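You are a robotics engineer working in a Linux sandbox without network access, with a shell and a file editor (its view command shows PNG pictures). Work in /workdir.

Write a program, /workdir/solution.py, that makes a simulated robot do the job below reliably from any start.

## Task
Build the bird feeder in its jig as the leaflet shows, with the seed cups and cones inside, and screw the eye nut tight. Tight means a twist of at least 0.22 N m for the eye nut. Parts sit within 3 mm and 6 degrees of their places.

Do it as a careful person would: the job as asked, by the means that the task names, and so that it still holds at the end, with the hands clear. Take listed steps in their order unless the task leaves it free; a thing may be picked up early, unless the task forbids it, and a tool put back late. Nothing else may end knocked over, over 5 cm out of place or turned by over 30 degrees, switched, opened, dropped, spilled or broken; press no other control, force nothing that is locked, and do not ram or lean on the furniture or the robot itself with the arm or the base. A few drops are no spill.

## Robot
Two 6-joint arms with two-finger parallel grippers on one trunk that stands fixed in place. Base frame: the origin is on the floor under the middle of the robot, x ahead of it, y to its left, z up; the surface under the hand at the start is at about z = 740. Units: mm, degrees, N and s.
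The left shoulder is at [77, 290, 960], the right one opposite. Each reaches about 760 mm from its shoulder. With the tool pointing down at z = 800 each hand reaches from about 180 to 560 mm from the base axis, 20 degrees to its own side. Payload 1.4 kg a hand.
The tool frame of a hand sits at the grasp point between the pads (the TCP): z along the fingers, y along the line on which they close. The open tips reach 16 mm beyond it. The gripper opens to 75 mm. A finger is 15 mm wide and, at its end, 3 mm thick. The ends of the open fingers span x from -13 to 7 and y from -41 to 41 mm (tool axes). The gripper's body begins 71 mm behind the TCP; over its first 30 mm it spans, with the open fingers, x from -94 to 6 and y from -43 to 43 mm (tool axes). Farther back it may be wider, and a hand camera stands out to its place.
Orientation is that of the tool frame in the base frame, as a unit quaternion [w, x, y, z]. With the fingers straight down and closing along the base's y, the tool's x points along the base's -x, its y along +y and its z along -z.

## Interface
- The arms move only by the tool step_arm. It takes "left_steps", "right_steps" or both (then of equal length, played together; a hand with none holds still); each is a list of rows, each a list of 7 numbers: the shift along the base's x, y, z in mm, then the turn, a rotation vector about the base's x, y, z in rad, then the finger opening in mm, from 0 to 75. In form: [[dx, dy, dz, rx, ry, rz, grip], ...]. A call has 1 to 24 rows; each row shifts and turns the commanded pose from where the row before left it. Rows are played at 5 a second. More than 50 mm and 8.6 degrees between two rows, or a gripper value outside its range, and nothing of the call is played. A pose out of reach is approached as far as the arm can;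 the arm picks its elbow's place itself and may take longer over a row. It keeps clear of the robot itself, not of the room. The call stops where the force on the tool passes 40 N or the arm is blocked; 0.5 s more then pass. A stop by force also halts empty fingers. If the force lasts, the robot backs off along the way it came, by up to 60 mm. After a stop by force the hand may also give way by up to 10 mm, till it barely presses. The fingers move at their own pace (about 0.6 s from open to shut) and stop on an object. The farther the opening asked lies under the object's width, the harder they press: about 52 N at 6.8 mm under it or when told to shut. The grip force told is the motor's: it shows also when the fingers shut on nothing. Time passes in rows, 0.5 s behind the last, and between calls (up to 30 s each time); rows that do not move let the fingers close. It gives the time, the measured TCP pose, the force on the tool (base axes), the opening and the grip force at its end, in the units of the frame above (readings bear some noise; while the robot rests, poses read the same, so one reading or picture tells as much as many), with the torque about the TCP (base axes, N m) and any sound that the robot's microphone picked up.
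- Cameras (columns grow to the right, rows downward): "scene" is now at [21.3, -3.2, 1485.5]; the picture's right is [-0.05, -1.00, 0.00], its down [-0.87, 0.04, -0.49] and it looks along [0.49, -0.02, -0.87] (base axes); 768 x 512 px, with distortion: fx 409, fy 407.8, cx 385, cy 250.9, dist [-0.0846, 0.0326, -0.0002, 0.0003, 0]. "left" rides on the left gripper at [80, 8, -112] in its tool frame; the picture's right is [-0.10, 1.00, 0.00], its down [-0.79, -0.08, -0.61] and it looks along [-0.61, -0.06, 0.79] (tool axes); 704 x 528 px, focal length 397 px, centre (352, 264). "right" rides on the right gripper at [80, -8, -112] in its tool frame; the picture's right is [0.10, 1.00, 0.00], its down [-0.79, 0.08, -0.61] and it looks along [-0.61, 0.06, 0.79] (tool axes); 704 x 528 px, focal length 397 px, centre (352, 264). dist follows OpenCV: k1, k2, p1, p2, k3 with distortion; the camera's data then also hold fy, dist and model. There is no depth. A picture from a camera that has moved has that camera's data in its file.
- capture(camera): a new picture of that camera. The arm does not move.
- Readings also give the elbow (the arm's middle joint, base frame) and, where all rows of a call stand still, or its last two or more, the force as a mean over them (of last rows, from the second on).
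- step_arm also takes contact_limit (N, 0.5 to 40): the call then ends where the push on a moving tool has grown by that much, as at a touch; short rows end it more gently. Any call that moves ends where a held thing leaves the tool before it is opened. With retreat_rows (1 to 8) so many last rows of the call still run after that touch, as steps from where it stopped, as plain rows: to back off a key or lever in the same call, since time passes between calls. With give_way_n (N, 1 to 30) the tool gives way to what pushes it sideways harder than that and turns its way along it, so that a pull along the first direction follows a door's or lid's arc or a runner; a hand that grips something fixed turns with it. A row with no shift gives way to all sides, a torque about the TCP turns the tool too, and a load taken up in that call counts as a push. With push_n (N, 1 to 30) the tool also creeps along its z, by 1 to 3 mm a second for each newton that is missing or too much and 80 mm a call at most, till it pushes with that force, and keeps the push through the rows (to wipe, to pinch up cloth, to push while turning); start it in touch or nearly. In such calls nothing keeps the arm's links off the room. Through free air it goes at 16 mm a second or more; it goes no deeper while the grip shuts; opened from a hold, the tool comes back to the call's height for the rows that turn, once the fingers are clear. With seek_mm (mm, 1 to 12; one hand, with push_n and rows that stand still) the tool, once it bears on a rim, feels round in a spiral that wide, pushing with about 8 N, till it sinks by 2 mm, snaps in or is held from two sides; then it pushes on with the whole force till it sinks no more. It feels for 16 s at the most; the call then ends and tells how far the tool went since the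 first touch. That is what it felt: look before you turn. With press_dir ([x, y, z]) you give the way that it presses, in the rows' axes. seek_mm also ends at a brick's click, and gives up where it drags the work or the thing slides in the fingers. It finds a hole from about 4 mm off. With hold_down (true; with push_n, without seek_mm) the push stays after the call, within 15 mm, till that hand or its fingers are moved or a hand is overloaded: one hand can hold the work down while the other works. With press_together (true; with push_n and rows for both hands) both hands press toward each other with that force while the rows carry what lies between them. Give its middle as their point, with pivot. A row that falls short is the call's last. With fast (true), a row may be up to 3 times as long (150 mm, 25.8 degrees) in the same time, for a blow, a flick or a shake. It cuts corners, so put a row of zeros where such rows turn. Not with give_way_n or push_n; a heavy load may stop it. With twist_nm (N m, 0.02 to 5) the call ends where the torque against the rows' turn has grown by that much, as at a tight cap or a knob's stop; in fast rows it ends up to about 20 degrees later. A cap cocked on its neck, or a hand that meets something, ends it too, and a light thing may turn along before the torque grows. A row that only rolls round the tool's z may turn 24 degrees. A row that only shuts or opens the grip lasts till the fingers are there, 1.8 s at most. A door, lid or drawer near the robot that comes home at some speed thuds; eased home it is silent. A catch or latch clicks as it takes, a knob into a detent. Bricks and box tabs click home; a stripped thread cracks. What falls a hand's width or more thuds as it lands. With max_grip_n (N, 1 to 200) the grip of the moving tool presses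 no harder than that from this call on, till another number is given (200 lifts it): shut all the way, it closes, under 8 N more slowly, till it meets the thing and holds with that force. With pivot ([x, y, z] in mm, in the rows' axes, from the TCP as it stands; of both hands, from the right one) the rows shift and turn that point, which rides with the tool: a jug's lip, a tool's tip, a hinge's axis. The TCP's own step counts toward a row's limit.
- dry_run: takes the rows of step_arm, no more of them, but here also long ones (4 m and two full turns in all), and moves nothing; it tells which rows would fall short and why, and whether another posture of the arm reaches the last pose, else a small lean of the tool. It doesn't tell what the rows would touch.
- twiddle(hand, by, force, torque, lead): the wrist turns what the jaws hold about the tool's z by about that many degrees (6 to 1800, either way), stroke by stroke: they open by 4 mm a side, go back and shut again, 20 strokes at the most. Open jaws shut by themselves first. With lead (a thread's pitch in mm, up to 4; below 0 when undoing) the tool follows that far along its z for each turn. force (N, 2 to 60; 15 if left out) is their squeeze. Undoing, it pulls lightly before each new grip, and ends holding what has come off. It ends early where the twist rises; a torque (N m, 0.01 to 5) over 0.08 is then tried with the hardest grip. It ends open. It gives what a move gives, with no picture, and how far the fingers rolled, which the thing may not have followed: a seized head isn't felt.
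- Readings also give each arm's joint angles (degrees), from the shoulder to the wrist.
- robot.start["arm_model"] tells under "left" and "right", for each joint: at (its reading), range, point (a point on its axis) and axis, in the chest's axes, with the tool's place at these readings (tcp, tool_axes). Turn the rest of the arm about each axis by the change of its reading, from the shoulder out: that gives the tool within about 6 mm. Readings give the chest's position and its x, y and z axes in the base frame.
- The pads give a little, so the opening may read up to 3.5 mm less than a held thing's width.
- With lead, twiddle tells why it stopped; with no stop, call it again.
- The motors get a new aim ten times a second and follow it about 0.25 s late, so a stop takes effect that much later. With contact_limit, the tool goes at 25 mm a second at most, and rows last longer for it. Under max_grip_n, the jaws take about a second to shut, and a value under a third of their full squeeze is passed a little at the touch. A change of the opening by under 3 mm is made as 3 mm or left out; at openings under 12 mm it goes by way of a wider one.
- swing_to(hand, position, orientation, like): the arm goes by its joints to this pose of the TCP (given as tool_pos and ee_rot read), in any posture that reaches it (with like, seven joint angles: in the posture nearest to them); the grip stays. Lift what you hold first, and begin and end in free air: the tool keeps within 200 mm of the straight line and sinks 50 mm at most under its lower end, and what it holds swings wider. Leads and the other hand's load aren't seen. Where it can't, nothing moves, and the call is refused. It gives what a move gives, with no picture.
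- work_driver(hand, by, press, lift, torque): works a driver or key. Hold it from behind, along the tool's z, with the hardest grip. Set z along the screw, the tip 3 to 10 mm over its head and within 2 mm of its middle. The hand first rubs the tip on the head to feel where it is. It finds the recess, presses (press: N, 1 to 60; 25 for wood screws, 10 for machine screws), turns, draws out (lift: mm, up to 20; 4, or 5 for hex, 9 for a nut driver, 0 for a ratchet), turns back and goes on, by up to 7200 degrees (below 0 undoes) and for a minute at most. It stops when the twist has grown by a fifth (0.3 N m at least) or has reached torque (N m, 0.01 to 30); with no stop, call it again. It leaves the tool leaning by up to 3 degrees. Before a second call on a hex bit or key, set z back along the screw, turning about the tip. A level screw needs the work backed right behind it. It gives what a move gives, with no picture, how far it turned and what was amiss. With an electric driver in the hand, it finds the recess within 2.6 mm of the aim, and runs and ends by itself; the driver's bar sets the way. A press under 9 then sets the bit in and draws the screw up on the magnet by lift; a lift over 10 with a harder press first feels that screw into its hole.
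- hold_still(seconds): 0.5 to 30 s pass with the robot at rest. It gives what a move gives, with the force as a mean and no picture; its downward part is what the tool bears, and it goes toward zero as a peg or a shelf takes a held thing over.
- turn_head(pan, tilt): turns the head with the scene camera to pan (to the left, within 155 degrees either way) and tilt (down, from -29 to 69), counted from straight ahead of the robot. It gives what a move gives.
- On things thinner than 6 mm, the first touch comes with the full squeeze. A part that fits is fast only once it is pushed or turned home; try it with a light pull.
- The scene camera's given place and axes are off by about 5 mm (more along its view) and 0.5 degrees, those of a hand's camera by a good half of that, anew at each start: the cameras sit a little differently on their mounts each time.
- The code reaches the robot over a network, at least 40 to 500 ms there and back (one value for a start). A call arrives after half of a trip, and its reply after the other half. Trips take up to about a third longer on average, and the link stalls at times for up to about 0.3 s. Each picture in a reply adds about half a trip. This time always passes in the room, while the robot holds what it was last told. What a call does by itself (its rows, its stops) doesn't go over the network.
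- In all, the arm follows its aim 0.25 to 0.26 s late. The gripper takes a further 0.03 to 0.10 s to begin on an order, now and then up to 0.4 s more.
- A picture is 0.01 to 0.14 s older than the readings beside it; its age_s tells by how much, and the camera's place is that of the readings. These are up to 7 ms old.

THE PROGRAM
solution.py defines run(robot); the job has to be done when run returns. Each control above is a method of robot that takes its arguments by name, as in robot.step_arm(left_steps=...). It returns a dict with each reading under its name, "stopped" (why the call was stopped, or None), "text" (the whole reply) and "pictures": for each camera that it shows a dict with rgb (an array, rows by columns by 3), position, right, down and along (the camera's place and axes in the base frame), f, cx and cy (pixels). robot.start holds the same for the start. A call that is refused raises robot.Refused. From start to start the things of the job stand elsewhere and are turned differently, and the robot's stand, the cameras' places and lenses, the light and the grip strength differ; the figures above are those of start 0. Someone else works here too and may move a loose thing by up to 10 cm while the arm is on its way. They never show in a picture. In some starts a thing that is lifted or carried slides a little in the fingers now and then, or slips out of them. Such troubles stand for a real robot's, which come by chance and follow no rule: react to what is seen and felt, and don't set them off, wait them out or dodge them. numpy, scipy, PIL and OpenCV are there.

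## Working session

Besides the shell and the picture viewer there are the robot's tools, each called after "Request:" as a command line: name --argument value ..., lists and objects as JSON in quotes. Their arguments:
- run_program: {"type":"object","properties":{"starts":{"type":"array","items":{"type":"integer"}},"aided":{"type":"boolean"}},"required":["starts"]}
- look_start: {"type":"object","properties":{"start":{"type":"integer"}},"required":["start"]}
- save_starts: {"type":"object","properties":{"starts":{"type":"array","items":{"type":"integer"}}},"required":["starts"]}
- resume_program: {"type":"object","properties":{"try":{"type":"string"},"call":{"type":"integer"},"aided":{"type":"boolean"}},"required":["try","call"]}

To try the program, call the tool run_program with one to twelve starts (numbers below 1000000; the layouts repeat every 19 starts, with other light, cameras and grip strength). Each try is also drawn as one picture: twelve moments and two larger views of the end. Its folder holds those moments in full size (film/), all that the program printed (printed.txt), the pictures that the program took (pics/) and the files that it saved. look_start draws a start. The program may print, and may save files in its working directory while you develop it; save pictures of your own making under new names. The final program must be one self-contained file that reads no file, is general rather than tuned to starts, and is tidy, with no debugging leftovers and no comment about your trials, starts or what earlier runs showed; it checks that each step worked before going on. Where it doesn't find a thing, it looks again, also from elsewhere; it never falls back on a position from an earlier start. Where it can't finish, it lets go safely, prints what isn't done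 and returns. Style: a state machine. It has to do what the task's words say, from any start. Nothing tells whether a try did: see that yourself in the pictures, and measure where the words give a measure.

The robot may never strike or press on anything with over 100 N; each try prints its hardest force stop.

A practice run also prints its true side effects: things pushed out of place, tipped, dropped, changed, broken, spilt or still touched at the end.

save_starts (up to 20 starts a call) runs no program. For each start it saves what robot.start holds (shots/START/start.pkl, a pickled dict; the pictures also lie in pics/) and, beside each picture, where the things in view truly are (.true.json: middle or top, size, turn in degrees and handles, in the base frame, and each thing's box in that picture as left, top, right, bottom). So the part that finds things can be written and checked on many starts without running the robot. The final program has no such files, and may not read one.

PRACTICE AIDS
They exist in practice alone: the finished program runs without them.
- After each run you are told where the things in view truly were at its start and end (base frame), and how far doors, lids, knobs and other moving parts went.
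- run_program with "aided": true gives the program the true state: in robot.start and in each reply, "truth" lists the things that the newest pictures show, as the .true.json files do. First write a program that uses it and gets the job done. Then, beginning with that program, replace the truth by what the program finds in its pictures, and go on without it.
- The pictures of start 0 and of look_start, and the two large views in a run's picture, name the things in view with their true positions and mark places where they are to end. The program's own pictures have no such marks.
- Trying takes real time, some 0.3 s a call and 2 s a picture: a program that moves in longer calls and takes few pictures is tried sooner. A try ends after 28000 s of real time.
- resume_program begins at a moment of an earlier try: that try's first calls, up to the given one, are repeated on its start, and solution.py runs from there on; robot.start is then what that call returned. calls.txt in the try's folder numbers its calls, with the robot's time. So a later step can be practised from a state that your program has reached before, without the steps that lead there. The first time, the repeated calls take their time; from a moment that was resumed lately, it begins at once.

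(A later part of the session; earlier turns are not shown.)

Request:
run_program --starts '[38,50,56]'

```text
start 38: the program ran to its end; ended at 251 s after 116 calls; force stops 0; side effects: bf floor was pushed out of place; bf perch2 is still touched; picture: runs/019_start38/film.png
truly, at the start (base frame, mm): feeder gable middle [485.0, -225.0, 811.0], turned 0.0 degrees; feeder gable middle [485.0, -275.0, 811.0], turned 0.0 degrees; side rail middle [485.0, -330.0, 771.0], turned 0.0 degrees; side rail middle [485.0, -380.0, 771.0], turned 0.0 degrees; ridge beam middle [485.0, -433.0, 770.0], turned 0.0 degrees; roof slat middle [485.0, 67.0, 759.0], turned 0.0 degrees; roof slat middle [485.0, 127.0, 759.0], turned 0.0 degrees; roof slat middle [485.0, 187.0, 759.0], turned 0.0 degrees; roof slat middle [485.0, 247.0, 759.0], turned 0.0 degrees; ridge board middle [436.0, 391.0, 756.0], turned 74.0 degrees; perch middle [317.0, 67.0, 761.0], turned -90.0 degrees; perch middle [317.0, 109.0, 761.0], turned -90.0 degrees; perch middle [317.0, 151.0, 761.0], turned -90.0 degrees; perch middle [317.0, 193.0, 761.0], turned -90.0 degrees; seed cup middle [285.0, 396.0, 760.0], turned -136.0 degrees; seeded cone middle [278.0, -449.0, 775.0], turned -178.0 degrees
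truly, at the end (base frame, mm): feeder gable middle [485.0, -225.0, 811.0], turned 0.0 degrees; feeder gable middle [485.0, -275.0, 811.0], turned 0.0 degrees; side rail middle [485.0, -330.0, 771.0], turned 0.0 degrees; side rail middle [485.0, -380.0, 771.0], turned 0.0 degrees; ridge beam middle [485.0, -433.0, 770.0], turned 0.0 degrees; roof slat middle [485.0, 67.0, 759.0], turned 0.0 degrees; roof slat middle [485.0, 127.0, 759.0], turned 0.0 degrees; roof slat middle [485.0, 187.0, 759.0], turned 0.0 degrees; roof slat middle [485.0, 247.0, 759.0], turned 0.0 degrees; ridge board middle [436.0, 391.0, 756.0], turned 74.0 degrees; perch middle [386.0, -94.0, 770.0], turned -155.0 degrees; perch middle [320.0, 60.0, 781.0], turned -157.0 degrees; perch middle [317.0, 152.0, 784.0], turned -90.0 degrees; perch middle [317.0, 193.0, 761.0], turned -90.0 degrees; seed cup middle [285.0, 396.0, 760.0], turned -136.0 degrees; seeded cone middle [278.0, -449.0, 775.0], turned -178.0 degrees
/0.5 | [ 1.4 -0.5 -0.3 -0.4  0.4  0.4] s0.70
   seen  [  1.1   0.3 -20.2] tilt [ 0.4  0.2 -0.1] F [-2.6 -0.9 -1.3]
      look r#59 d2.4/0.7 l#60 d1.1/0.5 | [-0.9 -0.2  2.6  1.  -0.2 -0.4] s0.73
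   hover [  3.8   1.7 -24.3] tilt [-0.4 -0.5 -1.3] F [-3.  -1.5  0.2]
   hover [  1.2   1.1 -23.7] tilt [-0.1  0.  -0.3] F [-2.5 -1.8  0.2]
   down  [  1.1  -0.  -17.5] tilt [-0.  -0.  -0.2] F [-3.8 -1.5 -0.4]
      look r#63 d0.5/0.3 l#64 d1.2/0.2 | [ 1.  -0.3 -0.3  0.1  0.2 -1.1] s0.76
   seen  [  0.9   0.3 -18.6] tilt [-1.2  0.2 -0.3] F [-3.8 -1.5 -0.4]
   push 0 [-0.9  0.2 -6.4] tilt [-0.2  0.1 -0. ] F [2.  1.1 0. ]
   push 0 [-0.7 -0.8 -0.1] tilt [-0.1 -0.2  0.1] F [ 2.8  1.5 -1.4]
      look r#70 d0.8/0.4 l#71 d0.5/0.3 | [-0.6  0.7 -0.1 -1.1  2.5 -0.4] s0.88
   END   [ 0.5 -0.8  0. ] tilt [-0.6  2.3  1.3] F [2.1 1.4 0.7]
   NO PLAN perch [ 81.  45. -10.]
   == perch [-81. -45. -10.] call 72 cost 6.8 left grasp [7.2 0.  9.8] z [ 0.2  0.  -1. ] [ 0.2  0.  -1. ] stop 0 slack 23
      look l#75 d1.8/0.2 | [ 0.   0.1  2.  -0.1  0.5 -0. ] s0.86
      look l#77 d0.9/0.3 | [ 0.2 -0.1 -1.9 -1.4  2.  -0.2] s0.86
   shut [-1.   0.5 -0.2  0.5  0.3 -0.5] 9.1 10 [-0.7  1.   0.4]
      look l#82 d1.5/0.2 | [-0.3  1.3 -1.  -1.3 -0.1 -0.2] s0.74
      look l#86 d4.2/0.6 r#87 d4.1/1.0 | [-2.6  0.8 -3.1  0.6 -1.9 -0.3] s0.69
      look l#90 d1.6/0.3 r#91 d0.7/0.1 | [ 0.6  1.3 -1.1  0.4 -0.   0.1] s0.74
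   hover [ -0.8  -0.4 -22.5] tilt [-0.1 -0.1  0.3] F [-3.1  3.4  0.6]
   hover [  0.9   0.2 -23.9] tilt [ 0. -0.  0.] F [-1.6  2.2 -0.5]
   down  [ -1.2  -1.7 -16.8] tilt [-0.  -0.  -0.3] F [ 2.  -2.3  4.3]
      look l#94 d1.3/0.3 r#95 d0.7/0.1 | [-0.3  1.  -1.4  0.4  0.  -0.2] s0.75
   seen  [  0.2  -0.9 -17.1] tilt [ 0.2 -0.   0. ] F [ 2.  -2.3  4.3]
   push 0 [-1.6 -0.7 -5.2] tilt [-0.  -0.1 -0.3] F [-3.4  2.8 -1.3]
   push 0 [-1.7 -1.   0.3] tilt [ 0.   0.1 -0.2] F [-2.4  4.3 -0.9]
      look l#101 d4.2/0.2 r#102 d0.4/0.1 | [-0.9  1.2 -2.4  0.9 -2.2  0.1] s0.82
   END   [-0.4 -0.1 -1.3] tilt [ 0.1 -2.1  0.7] F [-0.8  0.4 -0.1]
   == perch [-81.  45. -10.] call 103 cost 6.9 right grasp [7.2 0.  9.8] z [ 0.2  0.  -1. ] [ 0.2  0.  -1. ] stop 0 slack 49
      look r#108 d3.2/0.4 | [-1.7 -0.1  1.2  0.1  0.5  0.1] s0.74
      look r#110 d0.8/0.3 | [-1.5 -0.2  1.   0.9  0.8 -0. ] s0.67
   shut [ 2.8 -3.4 -1.1  0.2  0.5  0.1] 9.1 10 [0.7 2.  0.6]
      look r#115 d2.3/0.3 | [-1.4 -2.1  0.2  1.9  0.3 -0.2] s0.68
Trouble: the perch can't be put in place as it is held.
   STILL HOLDING

start 50: the program ran to its end; ended at 977 s after 455 calls; force stops 0; side effects: none; picture: runs/019_start50/film.png
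truly, at the start (base frame, mm): feeder gable middle [485.0, -275.0, 811.0], turned 0.0 degrees; feeder gable middle [485.0, -325.0, 811.0], turned 0.0 degrees; side rail middle [485.0, -380.0, 771.0], turned 0.0 degrees; side rail middle [485.0, -430.0, 771.0], turned 0.0 degrees; ridge beam middle [485.0, -483.0, 770.0], turned 0.0 degrees; roof slat middle [485.0, 17.0, 759.0], turned 0.0 degrees; roof slat middle [485.0, 77.0, 759.0], turned 0.0 degrees; roof slat middle [485.0, 137.0, 759.0], turned 0.0 degrees; roof slat middle [485.0, 197.0, 759.0], turned 0.0 degrees; ridge board middle [405.0, 333.0, 753.0], turned -118.0 degrees; perch middle [318.0, 17.0, 761.0], turned -90.0 degrees; perch middle [318.0, 59.0, 761.0], turned -90.0 degrees; perch middle [318.0, 101.0, 761.0], turned -90.0 degrees; perch middle [318.0, 143.0, 761.0], turned -90.0 degrees; seed cup middle [304.0, 346.0, 760.0], turned -27.0 degrees; seeded cone middle [232.0, -83.0, 767.0], turned -71.0 degrees
truly, at the end (base frame, mm): feeder gable middle [446.0, -47.0, 826.0], turned 0.0 degrees; feeder gable middle [446.0, -202.0, 826.0], turned 0.0 degrees; side rail middle [508.0, -125.0, 795.0], turned 90.0 degrees; side rail middle [384.0, -125.0, 795.0], turned 90.0 degrees; ridge beam middle [446.0, -125.0, 870.0], turned 90.0 degrees; roof slat middle [485.0, 17.0, 759.0], turned 0.0 degrees; roof slat middle [485.0, 77.0, 759.0], turned 0.0 degrees; roof slat middle [485.0, 137.0, 759.0], turned 0.0 degrees; roof slat middle [485.0, 197.0, 759.0], turned 0.0 degrees; ridge board middle [405.0, 334.0, 753.0], turned -118.0 degrees; perch middle [530.0, -170.0, 767.0], turned -91.0 degrees; perch middle [528.0, -79.0, 767.0], turned -90.0 degrees; perch middle [363.0, -170.0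, 767.0], turned -91.0 degrees; perch middle [363.0, -80.0, 767.0], turned -90.0 degrees; seeded cone middle [446.0, -80.0, 805.0], turned -109.0 degrees; seed cup middle [414.0, -125.0, 782.0], turned -71.0 degrees
2 0.1] F [ 0.7  0.9 -1.4]
   == ridge beam [ 0.   0.  91.6] call 408 cost 2.2 right grasp [2.3 0.  2.1] z [ 0.3 -0.  -0.9] [ 0.   0.3 -0.9] stop 0 slack 30
      look r#411 d0.7/0.4 | [-4.2 -0.1  3.4  1.7  0.9  0. ] s0.87
      look r#413 d0.4/0.2 | [-2.2 -0.4  0.7  1.2  0.4  0.2] s0.75
   shut [ 1.9 -2.1 -2.1 -0.1 -0.1  0.2] 13.4 14 [-1.6  0.9  0. ]
      look r#418 d0.6/0.2 | [ 1.3  0.3 -2.8  2.3 -0.3  0.4] s0.88
      look r#420 d0.9/0.4 l#421 d1.3/0.1 | [ 0.   5.8 -3.5 -0.   0.3 -0.3] s0.81
      look r#423 d1.6/0.2 l#424 d1.3/0.2 | [-0.5  2.2  0.1  0.1 -0.2  0.2] s0.81
      look r#427 d0.5/0.2 l#428 d1.4/0.2 | [ 0.7 -1.8  0.3  0.   0.1 -0.1] s0.76
   hover [ -1.2  -2.  -71.2  -1.8  -2.  -72.1] tilt [-0.3  0.1  0.2] F [-3.1  0.4 -1.4]
   hover [  0.1  -0.7 -70.6   0.2  -0.7 -71.2] tilt [-0.2 -0.1 -0. ] F [1.7 1.4 0.4]
   down  [  0.8   0.2 -61.3   1.    0.2 -60.4] tilt [ 0.3  0.3 -0.1] F [ 2.7 -0.1 -0.1]
      look r#431 d0.9/0.2 l#432 d1.3/0.2 | [ 0.7 -0.6 -0.6  0.1  0.2 -0.2] s0.78
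   seen  [  0.4  -0.4 -60.6   0.1  -0.4 -60.1] tilt [0.2 0.5 0.1] F [ 2.7 -0.1 -0.1]
   push 0 [  1.1   0.4 -48.6   1.    0.4 -47.8] tilt [0.3 0.2 0. ] F [ 1.9  0.7 -0.4]
   push 0 [  1.5  -0.4 -36.3   1.5  -0.4 -35.4] tilt [0.3 0.1 0. ] F [2.1 0.2 0.4]
   push 0 [  0.4  -0.4 -28.8   0.4  -0.4 -28. ] tilt [ 0.3  0.1 -0. ] F [-1.9 -1.  -1.1]
      look r#437 d0.8/0.2 l#438 d0.8/0.2 | [ 0.4  0.2  0.7 -0.2 -0.3 -0.1] s0.74
   hover [  0.5   0.1 -28.9   0.    0.1 -27.6] tilt [ 0.5 -0.   0.2] F [-2.3 -1.  -1.8]
   hover [  0.5   0.1 -27.3   0.5   0.1 -26.7] tilt [0.2 0.1 0. ] F [-3.6 -0.7 -0.1]
   down  [  0.6   0.1 -18.7   0.5   0.1 -18.9] tilt [-0.1  0.   0. ] F [2.4 0.6 0.1]
      look r#441 d1.0/0.1 l#442 d0.8/0.2 | [ 0.1  0.7 -0.4 -0.1  0.  -0.1] s0.77
   seen  [  0.6   0.8 -18.5   0.3   0.8 -18.5] tilt [-0.   0.1  0.1] F [2.4 0.6 0.1]
   push 0 [ 1.  -0.1 -8.6  0.8 -0.1 -8.8] tilt [-0.1  0.3  0.1] F [-3.2 -1.1 -1.9]
      look r#445 d0.9/0.2 l#446 d0.8/0.2 | [ 0.8  0.1  0.3 -0.2 -0.1 -0.1] s0.79
   hover [ 0.4 -0.1 -8.7  0.1 -0.1 -8.5] tilt [0.1 0.1 0.1] F [0.8 0.7 0. ]
   down  [ 0.1 -1.   0.2  0.1 -1.   0.3] tilt [ 0.1 -0.3  0. ] F [-2.1 -0.9  0. ]
      look r#448 d1.5/0.2 l#449 d0.8/0.1 | [-0.   0.6  0.5 -0.2  0.1 -0. ] s0.78
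   seen  [ 0.2 -0.6 -0.6  0.1 -0.6  0.1] tilt [ 0.3 -0.1  0.1] F [-2.1 -0.9  0. ]
      look r#453 d1.4/0.1 l#454 d1.0/0.0 | [ 1.1  0.1  0.1 -0.   0.1 -0. ] s0.83
   END   [-0.3 -0.5 -0.5 -0.2 -0.5  0.4] tilt [ 0.3 -0.1 -0. ] F [-0.4 -0.6 -0.7]

start 56: the program did not end by itself; ended at 33 s after 24 calls; force stops 0; side effects: none; picture: runs/019_start56/film.png
truly, at the start (base frame, mm): feeder gable middle [485.0, -75.0, 811.0], turned 0.0 degrees; feeder gable middle [485.0, -125.0, 811.0], turned 0.0 degrees; side rail middle [485.0, -180.0, 771.0], turned 0.0 degrees; side rail middle [485.0, -230.0, 771.0], turned 0.0 degrees; ridge beam middle [485.0, -283.0, 770.0], turned 0.0 degrees; roof slat middle [485.0, 217.0, 759.0], turned 0.0 degrees; roof slat middle [485.0, 277.0, 759.0], turned 0.0 degrees; roof slat middle [485.0, 337.0, 759.0], turned 0.0 degrees; roof slat middle [485.0, 397.0, 759.0], turned 0.0 degrees; ridge board middle [478.0, 527.0, 751.0], turned -25.0 degrees; perch middle [318.0, 217.0, 761.0], turned -90.0 degrees; perch middle [318.0, 259.0, 761.0], turned -90.0 degrees; perch middle [318.0, 301.0, 761.0], turned -90.0 degrees; perch middle [318.0, 343.0, 761.0], turned -90.0 degrees; seed cup middle [277.0, 554.0, 760.0], turned 15.0 degrees; seeded cone middle [297.0, 9.0, 775.0], turned 146.0 degrees
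truly, at the end (base frame, mm): feeder gable middle [485.0, -75.0, 811.0], turned 0.0 degrees; feeder gable middle [485.0, -125.0, 811.0], turned 0.0 degrees; side rail middle [485.0, -180.0, 771.0], turned 0.0 degrees; side rail middle [485.0, -230.0, 771.0], turned 0.0 degrees; ridge beam middle [485.0, -283.0, 770.0], turned 0.0 degrees; roof slat middle [485.0, 217.0, 759.0], turned 0.0 degrees; roof slat middle [485.0, 277.0, 759.0], turned 0.0 degrees; roof slat middle [485.0, 337.0, 759.0], turned 0.0 degrees; roof slat middle [485.0, 397.0, 759.0], turned 0.0 degrees; ridge board middle [478.0, 527.0, 751.0], turned -25.0 degrees; perch middle [318.0, 217.0, 761.0], turned -90.0 degrees; perch middle [318.0, 259.0, 761.0], turned -90.0 degrees; perch middle [318.0, 301.0, 761.0], turned -90.0 degrees; perch middle [318.0, 343.0, 761.0], turned -90.0 degrees; seed cup middle [277.0, 554.0, 760.0], turned 15.0 degrees; seeded cone middle [297.0, 9.0, 775.0], turned 146.0 degrees
      look l#18 d2.7/2.2
      look l#20 d0.3/0.1
      look r#22 d17.1/6.6
      look r#24 d2.5/0.4
```

```bash
cd /workdir; grep -v "^      look" runs/019_start50/printed.txt | cut -c1-150 | head -150; cat runs/019_start56/printed.txt | tail -5; head -24 runs/019_start38/printed.txt | cut -c1-400
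```

```text
   survey [('ridge board', np.float64(6.1), array([-39., 458., -34.]), 4), ('seed cup', np.float64(4.8), array([ 82., 473., -38.]), 3), ('eye nut', np
   == perch [ 81. -45. -10.] call 24 cost 5.8 right grasp [ 1.1  0.  -9.2] z [ 0.3 -0.  -0.9] [ 0.3 -0.  -0.9] stop 0 slack 53
   shut [-0.2 -0.6 -0.6 -0.1  0.2 -0.1] 9.1 10 [ 0.1 -0.7  0.6]
   hover [ -1.9   1.9 -24.6] tilt [-0.3 -2.3 -0.5] F [-0.9 -0.7 -0.1]
   hover [  1.   -0.2 -25.6] tilt [ 0.  -0.2 -0.1] F [-3.2 -1.9  0.2]
   down  [ -1.6   1.  -19.8] tilt [ 0.  -1.   0.1] F [-0.2 -0.6 -0.6]
   seen  [ -1.1   0.6 -20.1] tilt [-0.2 -1.1  0.2] F [-0.2 -0.6 -0.6]
   hover [ -0.3   0.9 -23.1] tilt [ 1.5 -0.3  0.2] F [1.3 0.7 0.2]
   hover [ -1.3   0.1 -24.1] tilt [ 0.1  0.1 -0.5] F [1.6 1.  0.6]
   down  [ -0.8  -0.2 -18.7] tilt [-0.1 -0.5 -0.6] F [3.2 1.  4.2]
   seen  [ -0.4  -0.6 -18.9] tilt [-0.1 -0.5 -0.5] F [3.2 1.  4.2]
   push 0 [ 0.2 -0.6 -7.5] tilt [-0.2 -0.3 -0.1] F [-2.9 -1.1 -1. ]
   push 0 [ 0.   0.1 -0.7] tilt [-0.1 -0.4 -0.1] F [-1.  -0.2  0.2]
   END   [ 0.5  0.  -1.5] tilt [-1.5  2.6  0.7] F [-1.4 -0.8 -0.3]
   == perch [ 81.  45. -10.] call 63 cost 5.9 right grasp [ 1.1  0.  -9.2] z [ 0.3 -0.  -0.9] [ 0.3 -0.  -0.9] stop 0 slack 41
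   shut [-0.2 -1.1 -1.   0.   0.  -0.1] 9.1 10 [-1.4 -1.7  0.1]
   hover [ -2.6  -0.7 -22.6] tilt [-0.3  0.4  1.4] F [ 2.  -0.4 -1.1]
   hover [  2.4   0.5 -27. ] tilt [-0.1 -0.6 -0.3] F [-3.4 -1.9  0.8]
   down  [  0.5   1.  -19.2] tilt [-0.  -0.5 -0.1] F [-3.6 -1.6  0.5]
   seen  [  1.4   0.6 -20.1] tilt [-0.3 -0.4  0.4] F [-3.6 -1.6  0.5]
   hover [ -0.2   1.7 -24.5] tilt [-0.   0.   0.4] F [-3.5 -2.7 -0.5]
   hover [ -0.9  -1.4 -23.3] tilt [-0.1  0.2  0.1] F [ 2.2  0.8 -0.2]
   down  [ -0.1   0.3 -18. ] tilt [ 0.1 -0.3 -0.1] F [3.9 2.2 1.7]
   seen  [ -0.3  -0.1 -18.1] tilt [-1.4  0.1 -0.9] F [3.9 2.2 1.7]
   push 0 [ 0.7 -0.3 -7.1] tilt [ 0.1 -0.1 -0.1] F [-3.  -1.8 -0.3]
   push 0 [1.7 0.5 0.1] tilt [ 0.1 -0.  -0. ] F [ 0.6  0.1 -1. ]
   END   [ 0.7  0.2 -0. ] tilt [0.  2.5 0.3] F [ 3.9  1.6 -1. ]
   == perch [-81. -45. -10.] call 101 cost 4.9 right grasp [8.9 0.  9.2] z [ 0.3 -0.  -0.9] [ 0.3 -0.  -0.9] stop 0 slack 36
   shut [-0.3  1.6 -1.7 -0.3 -0.   0.1] 8.9 10 [-0.6  0.2 -0.1]
   hover [ -1.4   0.7 -21.9] tilt [ 0.  -0.5 -1.9] F [-1.4 -0.2  0.4]
   hover [  0.6   0.5 -24.7] tilt [-0.1 -0.1 -0.1] F [-1.  -0.3  0.5]
   down  [  0.2   0.3 -18.3] tilt [-0.1  0.3  0.2] F [ 1.2  0.3 -1.2]
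   seen  [ -0.4   0.  -18.4] tilt [ 0.1  0.2 -0.6] F [ 1.2  0.3 -1.2]
   push 0 [ 0.6  0.2 -8.1] tilt [-0.2  0.1 -0.1] F [ 1.3  0.8 -1.6]
   push 0 [-0.  -0.7 -0. ] tilt [0.  0.3 0.1] F [ 0.5  0.4 -1.7]
   END   [-0.7 -0.2 -0.3] tilt [ 0.2 -2.3  0.1] F [-1.  -1.  -0.9]
   == perch [-81.  45. -10.] call 132 cost 4.8 right grasp [8.9 0.  9.2] z [ 0.3 -0.  -0.9] [ 0.3 -0.  -0.9] stop 0 slack 49
   shut [ 0.5 -0.6 -0.8 -0.2  0.   0.1] 8.9 10 [-1.5 -1.7 -0.1]
   hover [ -0.5  -0.6 -21.5] tilt [ 0.   0.  -0.7] F [-0.1  0.2  1. ]
   hover [  0.3   0.2 -23.8] tilt [0.1 0.1 0. ] F [-0.6 -0.9 -0.4]
   down  [  0.    0.4 -16.8] tilt [ 0.  -0.2 -0. ] F [ 0.6  0.6 -0.4]
   seen  [ -0.4   0.5 -16.9] tilt [-0.  -0.1 -0.3] F [ 0.6  0.6 -0.4]
   push 0 [-0.3  0.6 -5.1] tilt [-0.  -0.2 -0.1] F [-0.8 -0.3 -1.5]
   push 0 [-0.   0.6  1. ] tilt [-0.  -0.  -0.1] F [-0.9 -1.1 -1.5]
   END   [-0.6  0.1 -0.1] tilt [ 0.  -2.3 -0.2] F [-0.6 -0.9 -1. ]
   NO PLAN seed cup [ 32.   0. -15.]
   == seed cup [-32.   0. -15.] call 163 cost 5.9 left grasp [ 6.7  0.  32.5] z [ 0.3 -0.7 -0.6] [ 0.7 -0.2 -0.6] stop 0 slack 51
   == seed cup [-32.   0. -15.] call 167 cost 6.6 left grasp [ 6.7  0.  32.5] z [ 0.5  0.6 -0.7] [ 0.7 -0.2 -0.6] stop 0 slack 51
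   == seed cup [-32.   0. -15.] call 172 cost 5.9 left grasp [ 6.7  0.  32.5] z [ 0.5 -0.6 -0.6] [ 0.7 -0.2 -0.6] stop 0 slack 51
   == seed cup [-32.   0. -15.] call 177 cost 6.0 left grasp [ 6.7  0.  32.5] z [ 0.8 -0.2 -0.6] [ 0.7 -0.2 -0.6] stop 0 slack 51
   shut [ 4.   1.3 -1.2  0.2  0.5  0. ] 28.8 30 [-0.3 -0.1  0.6]
   hover [ -4.1   0.6 -14.9] tilt [-0.1 -0.5 -0.5] F [ 0.8 -3.3  1. ]
   hover [ -2.2  -1.3 -19.5] tilt [ 0.3 -0.2 -0. ] F [-1.3  3.8 -0.3]
   down  [  0.8   0.3 -10.5] tilt [ 0.1  0.1 -0. ] F [-0.2 -1.5 -0.8]
   seen  [ 0.6  0.4 -9.3] tilt [0.1 0.1 0. ] F [-0.2 -1.5 -0.8]
   push 0 [ 0.1  0.  -1. ] tilt [-0.1 -0.2  0. ] F [-0.1 -0.3  1. ]
   push 0 [-0.9  0.7 -0.9] tilt [-0.1 -0.5 -0.1] F [0.4 0.3 0.5]
   push 3 [-0.2  1.  -0. ] tilt [-0.2 -0.1 -0.1] F [-0.4 -2.   7.2]
   eased [-0.5  0.2 -1.9] tilt [-0.3 -0.2 -0.1] F [-2.6  3.3  1.3]
   END   [-1.9  0.2 -0.8] tilt [-0.5 -4.   0.1] F [ 0.5 -2.8 -0.9]
   == cone [  0. -45.   0.] call 210 cost 4.4 right grasp [ 0.2  0.  26.1] z [-0.1  0.2 -1. ] [-0.2  0.  -1. ] stop 0 slack 15
   shut [-3.8 -0.4  0.6  0.2 -1.2  0. ] 34.6 37 [0.5 0.3 4.1]
   hover [ -2.6  -0.1 -18.4] tilt [-0.8  0.9  0.9] F [ 0.1 -0.7  2.5]
   hover [  0.4  -0.9 -16. ] tilt [-0.1  0.1  0.2] F [-1.9 -0.4 -0.2]
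   down  [ 1.1 -0.7 -8.2] tilt [ 0.  -0.1  0. ] F [ 3.   0.8 -0.5]
   seen  [ 0.9 -1.3 -7.8] tilt [0.6 0.2 0.3] F [ 3.   0.8 -0.5]
   push 0 [ 1.3 -0.3 -1. ] tilt [ 0.   0.1 -0.1] F [-0.8 -0.5  0.6]
   push 0 [ 1. -1. -1.] tilt [0.2 0.3 0. ] F [-0.4 -0.2  1.9]
   push 3 [ 0.  -2.  -0.1] tilt [0.2 0.2 0.2] F [-2.1 -0.3  3.3]
   eased [ 0.6 -0.7 -1.5] tilt [0.  0.3 0.1] F [-4.7 -1.3 -0.2]
   END   [0.2 0.7 0.3] tilt [0.3 1.6 0.7] F [ 2.3  0.4 -0.5]
   == cone [ 0. 45.  0.] call 243 cost 5.5 right grasp [-1.3  0.  26. ] z [-0.  0. -1.] [ 0.  0. -1.] stop 0 slack 21
   == cone [ 0. 45.  0.] call 248 cost 1.6 right grasp [ 1.3  0.  26. ] z [ 0. -0. -1.] [-0. -0. -1.] stop 0 slack 20
   shut [-0.7  0.8  2.5  0.2 -0.  -0.2] 34.3 37 [0.6 0.2 0.3]
   hover [  0.   -0.1 -17.7] tilt [ 2.4 -0.9 -0.7] F [3.7 3.2 1.8]
   down  [ -0.3   0.3 -12.1] tilt [-0.1  0.1 -0.1] F [-2.1 -0.4 -0.9]
   seen  [ -1.    0.5 -12.4] tilt [ 1.  -0.2 -0.4] F [-2.1 -0.4 -0.9]
   push 0 [-0.   0.6 -2.3] tilt [-0.  0. -0.] F [ 1.1  0.4 -0.7]
   push 0 [-0.8 -0.5 -1.6] tilt [-0.2 -0.1  0.1] F [2.3 2.2 4.6]
   push 3 [-0.9 -0.5 -1.2] tilt [-0.2  0.1  0.1] F [-1.2 -0.1  2.3]
   push 7 [-0.2  0.4 -0.2] tilt [-0.   0.3 -0.2] F [-3.9 -2.1  5.2]
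   eased [ 0.2 -0.1 -2.2] tilt [0.  0.4 0. ] F [-4.  -1.7  0. ]
   END   [ 0.4 -0.3  0.1] tilt [-0.3  1.7 -0.2] F [1.8 0.9 0.1]
   == gable [ 0. 78.  0.] call 282 cost 0.8 right grasp [26.5  0.  79.6] z [ 0.2 -0.  -1. ] [ 0.2 -0.  -1. ] stop 0 slack 28
   shut [ 2.2  0.6 -1.4 -0.2 -0.1  0.2] 11.3 12 [-2.3 -0.3  1. ]
   hover [  0.3  -1.6 -15.5   0.3  -1.8 -15.3] tilt [0.5 0.3 0.3] F [2.7 1.3 3.4]
   hover [ -0.1  -1.4 -16.2  -0.1  -1.3 -16.1] tilt [ 0.1  0.1 -0. ] F [-1.3 -1.4 -1.2]
   down  [ -0.5   0.1 -10.4  -0.5   0.1 -10.4] tilt [-0.2  0.1  0. ] F [ 1.5  0.6 -1.1]
   seen  [ -0.    0.  -10.2  -0.    0.1 -10.2] tilt [ 0.   0.  -0.1] F [ 1.5  0.6 -1.1]
   push 0 [-0.3  0.4 -0.4 -0.3  0.5 -0.4] tilt [-0.1 -0.  -0. ] F [-0.2 -1.1 -0.7]
   END   [-0.2  0.  -0.9 -0.2 -0.  -0.9] tilt [-0.1 -0.1  0.1] F [ 0.6  0.3 -0.1]
   == gable [  0. -78.   0.] call 312 cost 0.4 right grasp [-2.5  0.  71.6] z [ 0.2 -0.  -1. ] [ 0.2 -0.  -1. ] stop 0 slack 38
   shut [-1.7 -0.1 -2.   0.1 -0.4 -0.2] 11.5 12 [-0.6  0.2 -0.2]
   hover [ -1.1  -0.2 -19.4  -1.1  -0.4 -19.4] tilt [ 0.  -0.1  0.2] F [ 0.7  0.1 -0.3]
   down  [ -0.3  -0.6  -9.9  -0.3  -0.7 -10. ] tilt [-0.  -0.2  0.1] F [-1.7 -1.  -1. ]
   seen  [ -0.3  -0.1 -10.1  -0.3  -0.2 -10.2] tilt [-0.1 -0.1  0. ] F [-1.7 -1.  -1. ]
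   push 0 [ 0.  -0.3  0.1  0.  -0.2  0.1] tilt [-0.1  0.1 -0. ] F [-0.4  0.2  1.9]
   END   [-0.1  0.  -0.3 -0.1 -0.1 -0.3] tilt [-0.2  0.   0.2] F [ 0.5  0.1 -0.7]
   == side rail [62.1  0.  15.4] call 340 cost 1.8 right grasp [17.3  0.   9.7] z [ 0.2 -0.  -1. ] [ 0.   0.2 -1. ] stop 0 slack 26
   shut [-4.4 -1.1 -2.9  0.2 -0.4  0. ] 5.3 6 [ 1.3 -0.4  0.5]
   hover [ -0.4   1.6 -10.3   0.1   1.2 -21.2] tilt [-4.   0.1 -0.2] F [2.5 2.4 4.1]
   hover [ -0.3   1.2 -12.5   0.2   1.2 -13.9] tilt [-0.5  0.1 -0.2] F [-2.5 -0.7  0.4]
   down  [ 0.9 -0.5 -6.7  0.9 -0.5 -6.6] tilt [ 0.   0.2 -0. ] F [ 2.1  1.1 -0.6]
   seen  [ 0.2 -0.4 -6.1  0.2 -0.4 -6.3] tilt [-0.1  0.2 -0. ] F [ 2.1  1.1 -0.6]
   push 0 [ 0.4 -0.3 -0.7  0.6 -0.3 -1. ] tilt [-0.1 -0.  -0.1] F [1.  1.2 6.4]
   push 0 [ 0.5  0.2 -0.9  0.7  0.2 -1. ] tilt [-0.   0.4 -0.1] F [-0.7 -1.4  2.4]
   push 3 [ 0.5 -0.2 -0.4  0.7 -0.2 -0.6] tilt [-0.1  0.1 -0.1] F [-3.  -1.6  4.2]
   eased [-0.1  0.2 -1.7  0.   0.2 -1.8] tilt [-0.   0.1 -0.1] F [-3.  -1.   0.5]
   END   [-0.7  0.5 -2.6 -0.8  0.5 -1.9] tilt [0.2 0.2 0.1] F [ 0.5  0.5 -1.4]
   == side rail [-62.1   0.   15.4] call 374 cost 2.4 right grasp [17.3  0.   9.7] z [ 0.2 -0.  -1. ] [ 0.   0.2 -1. ] stop 0 slack 46
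   shut [-2.5 -1.2 -1.5  0.2 -0.4  0.1] 5.3 6 [-0.7  0.6  0.5]
   hover [ -0.7   1.2 -11.1  -0.6   1.1 -16. ] tilt [-1.8 -1.  -0. ] F [-1.9 -0.1 -0.7]
   hover [ -0.4   0.1 -16.   -0.2   0.1 -16.7] tilt [-0.3 -0.  -0.1] F [ 0.1 -0.1  0.8]
   down  [-0.1  0.2 -8.9 -0.4  0.2 -8.3] tilt [ 0.2 -0.1  0.1] F [0.4 0.6 1.1]
   seen  [-0.5 -0.1 -8.8 -1.4 -0.1 -8.4] tilt [ 0.1 -0.1  0.3] F [0.4 0.6 1.1]
   push 0 [ 0.8 -0.7 -1.4  0.3 -0.7 -0.4] tilt [0.4 0.  0.2] F [-2.  -0.6  2. ]
   push 0 [ 0.5 -1.2 -1.3  0.  -1.2 -0.4] tilt [0.3 0.1 0.2] F [-1.9 -0.2  3.4]
   push 3 [ 0.9 -0.1 -1.1  0.8 -0.1 -0.2] tilt [0.3 0.1 0. ] F [-1.5 -0.7  7.1]
   push 7 [ 1.  -0.7 -0.7  0.9 -0.7 -0. ] tilt [0.2 0.  0. ] F [-1.1  0.3 10.7]
   eased [ 0.  -0.  -1.6 -0.1 -0.  -0.9] tilt [0.2 0.  0. ] F [0.2 0.3 0.5]
   END   [ 0.5  1.5 -1.8  0.3  1.5 -0.7] tilt [0.4 3.2 0.1] F [ 0.7  0.9 -1.4]
   == ridge beam [ 0.   0.  91.6] call 408 cost 2.2 right grasp [2.3 0.  2.1] z [ 0.3 -0.  -0.9] [ 0.   0.3 -0.9] stop 0 slack 30
   shut [ 1.9 -2.1 -2.1 -0.1 -0.1  0.2] 13.4 14 [-1.6  0.9  0. ]
   hover [ -1.2  -2.  -71.2  -1.8  -2.  -72.1] tilt [-0.3  0.1  0.2] F [-3.1  0.4 -1.4]
   hover [  0.1  -0.7 -70.6   0.2  -0.7 -71.2] tilt [-0.2 -0.1 -0. ] F [1.7 1.4 0.4]
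   down  [  0.8   0.2 -61.3   1.    0.2 -60.4] tilt [ 0.3  0.3 -0.1] F [ 2.7 -0.1 -0.1]
   seen  [  0.4  -0.4 -60.6   0.1  -0.4 -60.1] tilt [0.2 0.5 0.1] F [ 2.7 -0.1 -0.1]
   push 0 [  1.1   0.4 -48.6   1.    0.4 -47.8] tilt [0.3 0.2 0. ] F [ 1.9  0.7 -0.4]
   push 0 [  1.5  -0.4 -36.3   1.5  -0.4 -35.4] tilt [0.3 0.1 0. ] F [2.1 0.2 0.4]
   push 0 [  0.4  -0.4 -28.8   0.4  -0.4 -28. ] tilt [ 0.3  0.1 -0. ] F [-1.9 -1.  -1.1]
   hover [  0.5   0.1 -28.9   0.    0.1 -27.6] tilt [ 0.5 -0.   0.2] F [-2.3 -1.  -1.8]
   hover [  0.5   0.1 -27.3   0.5   0.1 -26.7] tilt [0.2 0.1 0. ] F [-3.6 -0.7 -0.1]
   down  [  0.6   0.1 -18.7   0.5   0.1 -18.9] tilt [-0.1  0.   0. ] F [2.4 0.6 0.1]
   seen  [  0.6   0.8 -18.5   0.3   0.8 -18.5] tilt [-0.   0.1  0.1] F [2.4 0.6 0.1]
   push 0 [ 1.  -0.1 -8.6  0.8 -0.1 -8.8] tilt [-0.1  0.3  0.1] F [-3.2 -1.1 -1.9]
   hover [ 0.4 -0.1 -8.7  0.1 -0.1 -8.5] tilt [0.1 0.1 0.1] F [0.8 0.7 0. ]
   down  [ 0.1 -1.   0.2  0.1 -1.   0.3] tilt [ 0.1 -0.3  0. ] F [-2.1 -0.9  0. ]
   seen  [ 0.2 -0.6 -0.6  0.1 -0.6  0.1] tilt [ 0.3 -0.1  0.1] F [-2.1 -0.9  0. ]
   END   [-0.3 -0.5 -0.5 -0.2 -0.5  0.4] tilt [ 0.3 -0.1 -0. ] F [-0.4 -0.6 -0.7]
      look l#18 d2.7/2.2
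      look l#20 d0.3/0.1
      look r#22 d17.1/6.6
      look r#24 d2.5/0.4
      look l#18 d11.4/5.4
      look l#20 d1.0/0.3
      look r#22 d10.2/1.4
      look r#24 d0.7/0.1
   survey [('ridge board', np.float64(5.9), array([ -6., 465., -28.]), 21), ('spacer', np.float64(3.6), array([-106., -355.,  -24.]), 1), ('cone', np.float64(3.3), array([-169., -232.,  -31.]), 1), ('cone', np.float64(3.1), array([-168., -374.,  -30.]), 1), ('seed cup', np.float64(2.9), array([-171.,  312.,  -32.]), 4), ('eye nut', np.float64(2.8), array([   7., -440.,  -27.]), 105), ('ridge beam'
   == perch [ 81. -45. -10.] call 24 cost 5.9 right grasp [ 1.1  0.  -9.2] z [ 0.3  0.  -0.9] [ 0.3  0.  -0.9] stop 0 slack 50
      look r#28 d4.9/0.6 | [-0.5 -0.2  2.9  0.3  0.4  0.1] s0.78
      look r#30 d1.1/0.2 | [ 0.2  0.1 -2.1 -0.6  1.9  0.2] s0.69
   shut [ 0.  -0.7 -1.2  0.1  0.5 -0.3] 9.1 10 [1.  0.4 4.9]
      look r#35 d1.8/0.4 | [-1.4 -2.2 -0.7  1.5  1.2 -0.1] s0.73
      look r#38 d2.5/0.4 l#39 d6.9/1.0 | [ 3.4  0.2  0.7  0.6 -1.1  0.1] s0.68
      look r#43 d1.8/0.1 l#44 d0.5/0.1 | [-0.9  1.8  1.2 -1.1 -2.1  0.6] s0.66
   hover [ -0.8   1.5 -26.6] tilt [ 0.6 -2.4  0.6] F [-3.1 -1.4 -0.2]
   hover [ -1.7   0.1 -25. ] tilt [ 0.1 -0.   0.1] F [ 0.3  0.1 -0.5]
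   down  [ -2.5  -0.  -20.5] tilt [ 0.  -0.9  0.1] F [ 2.9  1.1 -0.3]
      look r#47 d1.6/0.4 l#48 d0.3/0.3 | [ 0.5 -2.4 -0.   0.3 -0.1 -1.8] s0.78
   seen  [ -2.6  -1.4 -20.9] tilt [-1.7 -1.1 -0.2] F [ 2.9  1.1 -0.3]
      look r#51 d1.3/0.2 l#52 d0.2/0.2 | [-1.2  1.6 -0.4 -0.8 -0.1  1.5] s0.72
   hover [ -2.8   0.1 -20.6] tilt [1.6 0.3 0.8] F [4.  0.6 0.3]
   hover [  0.9  -0.6 -24.1] tilt [0.1 0.1 0.1] F [ 2.5  0.9 -0.2]
   down  [  1.2   1.  -18.8] tilt [ 0.  -0.2 -0.4] F [-2.6 -0.9 -1.3]
      look r#55 d0.6/0.7 l#56 d2.2/0.5 | [ 1.4 -0.5 -0.3 -0.4  0.4  0.4] s0.70
   seen  [  1.1   0.3 -20.2] tilt [ 0.4  0.2 -0.1] F [-2.6 -0.9 -1.3]
      look r#59 d2.4/0.7 l#60 d1.1/0.5 | [-0.9 -0.2  2.6  1.  -0.2 -0.4] s0.73
```

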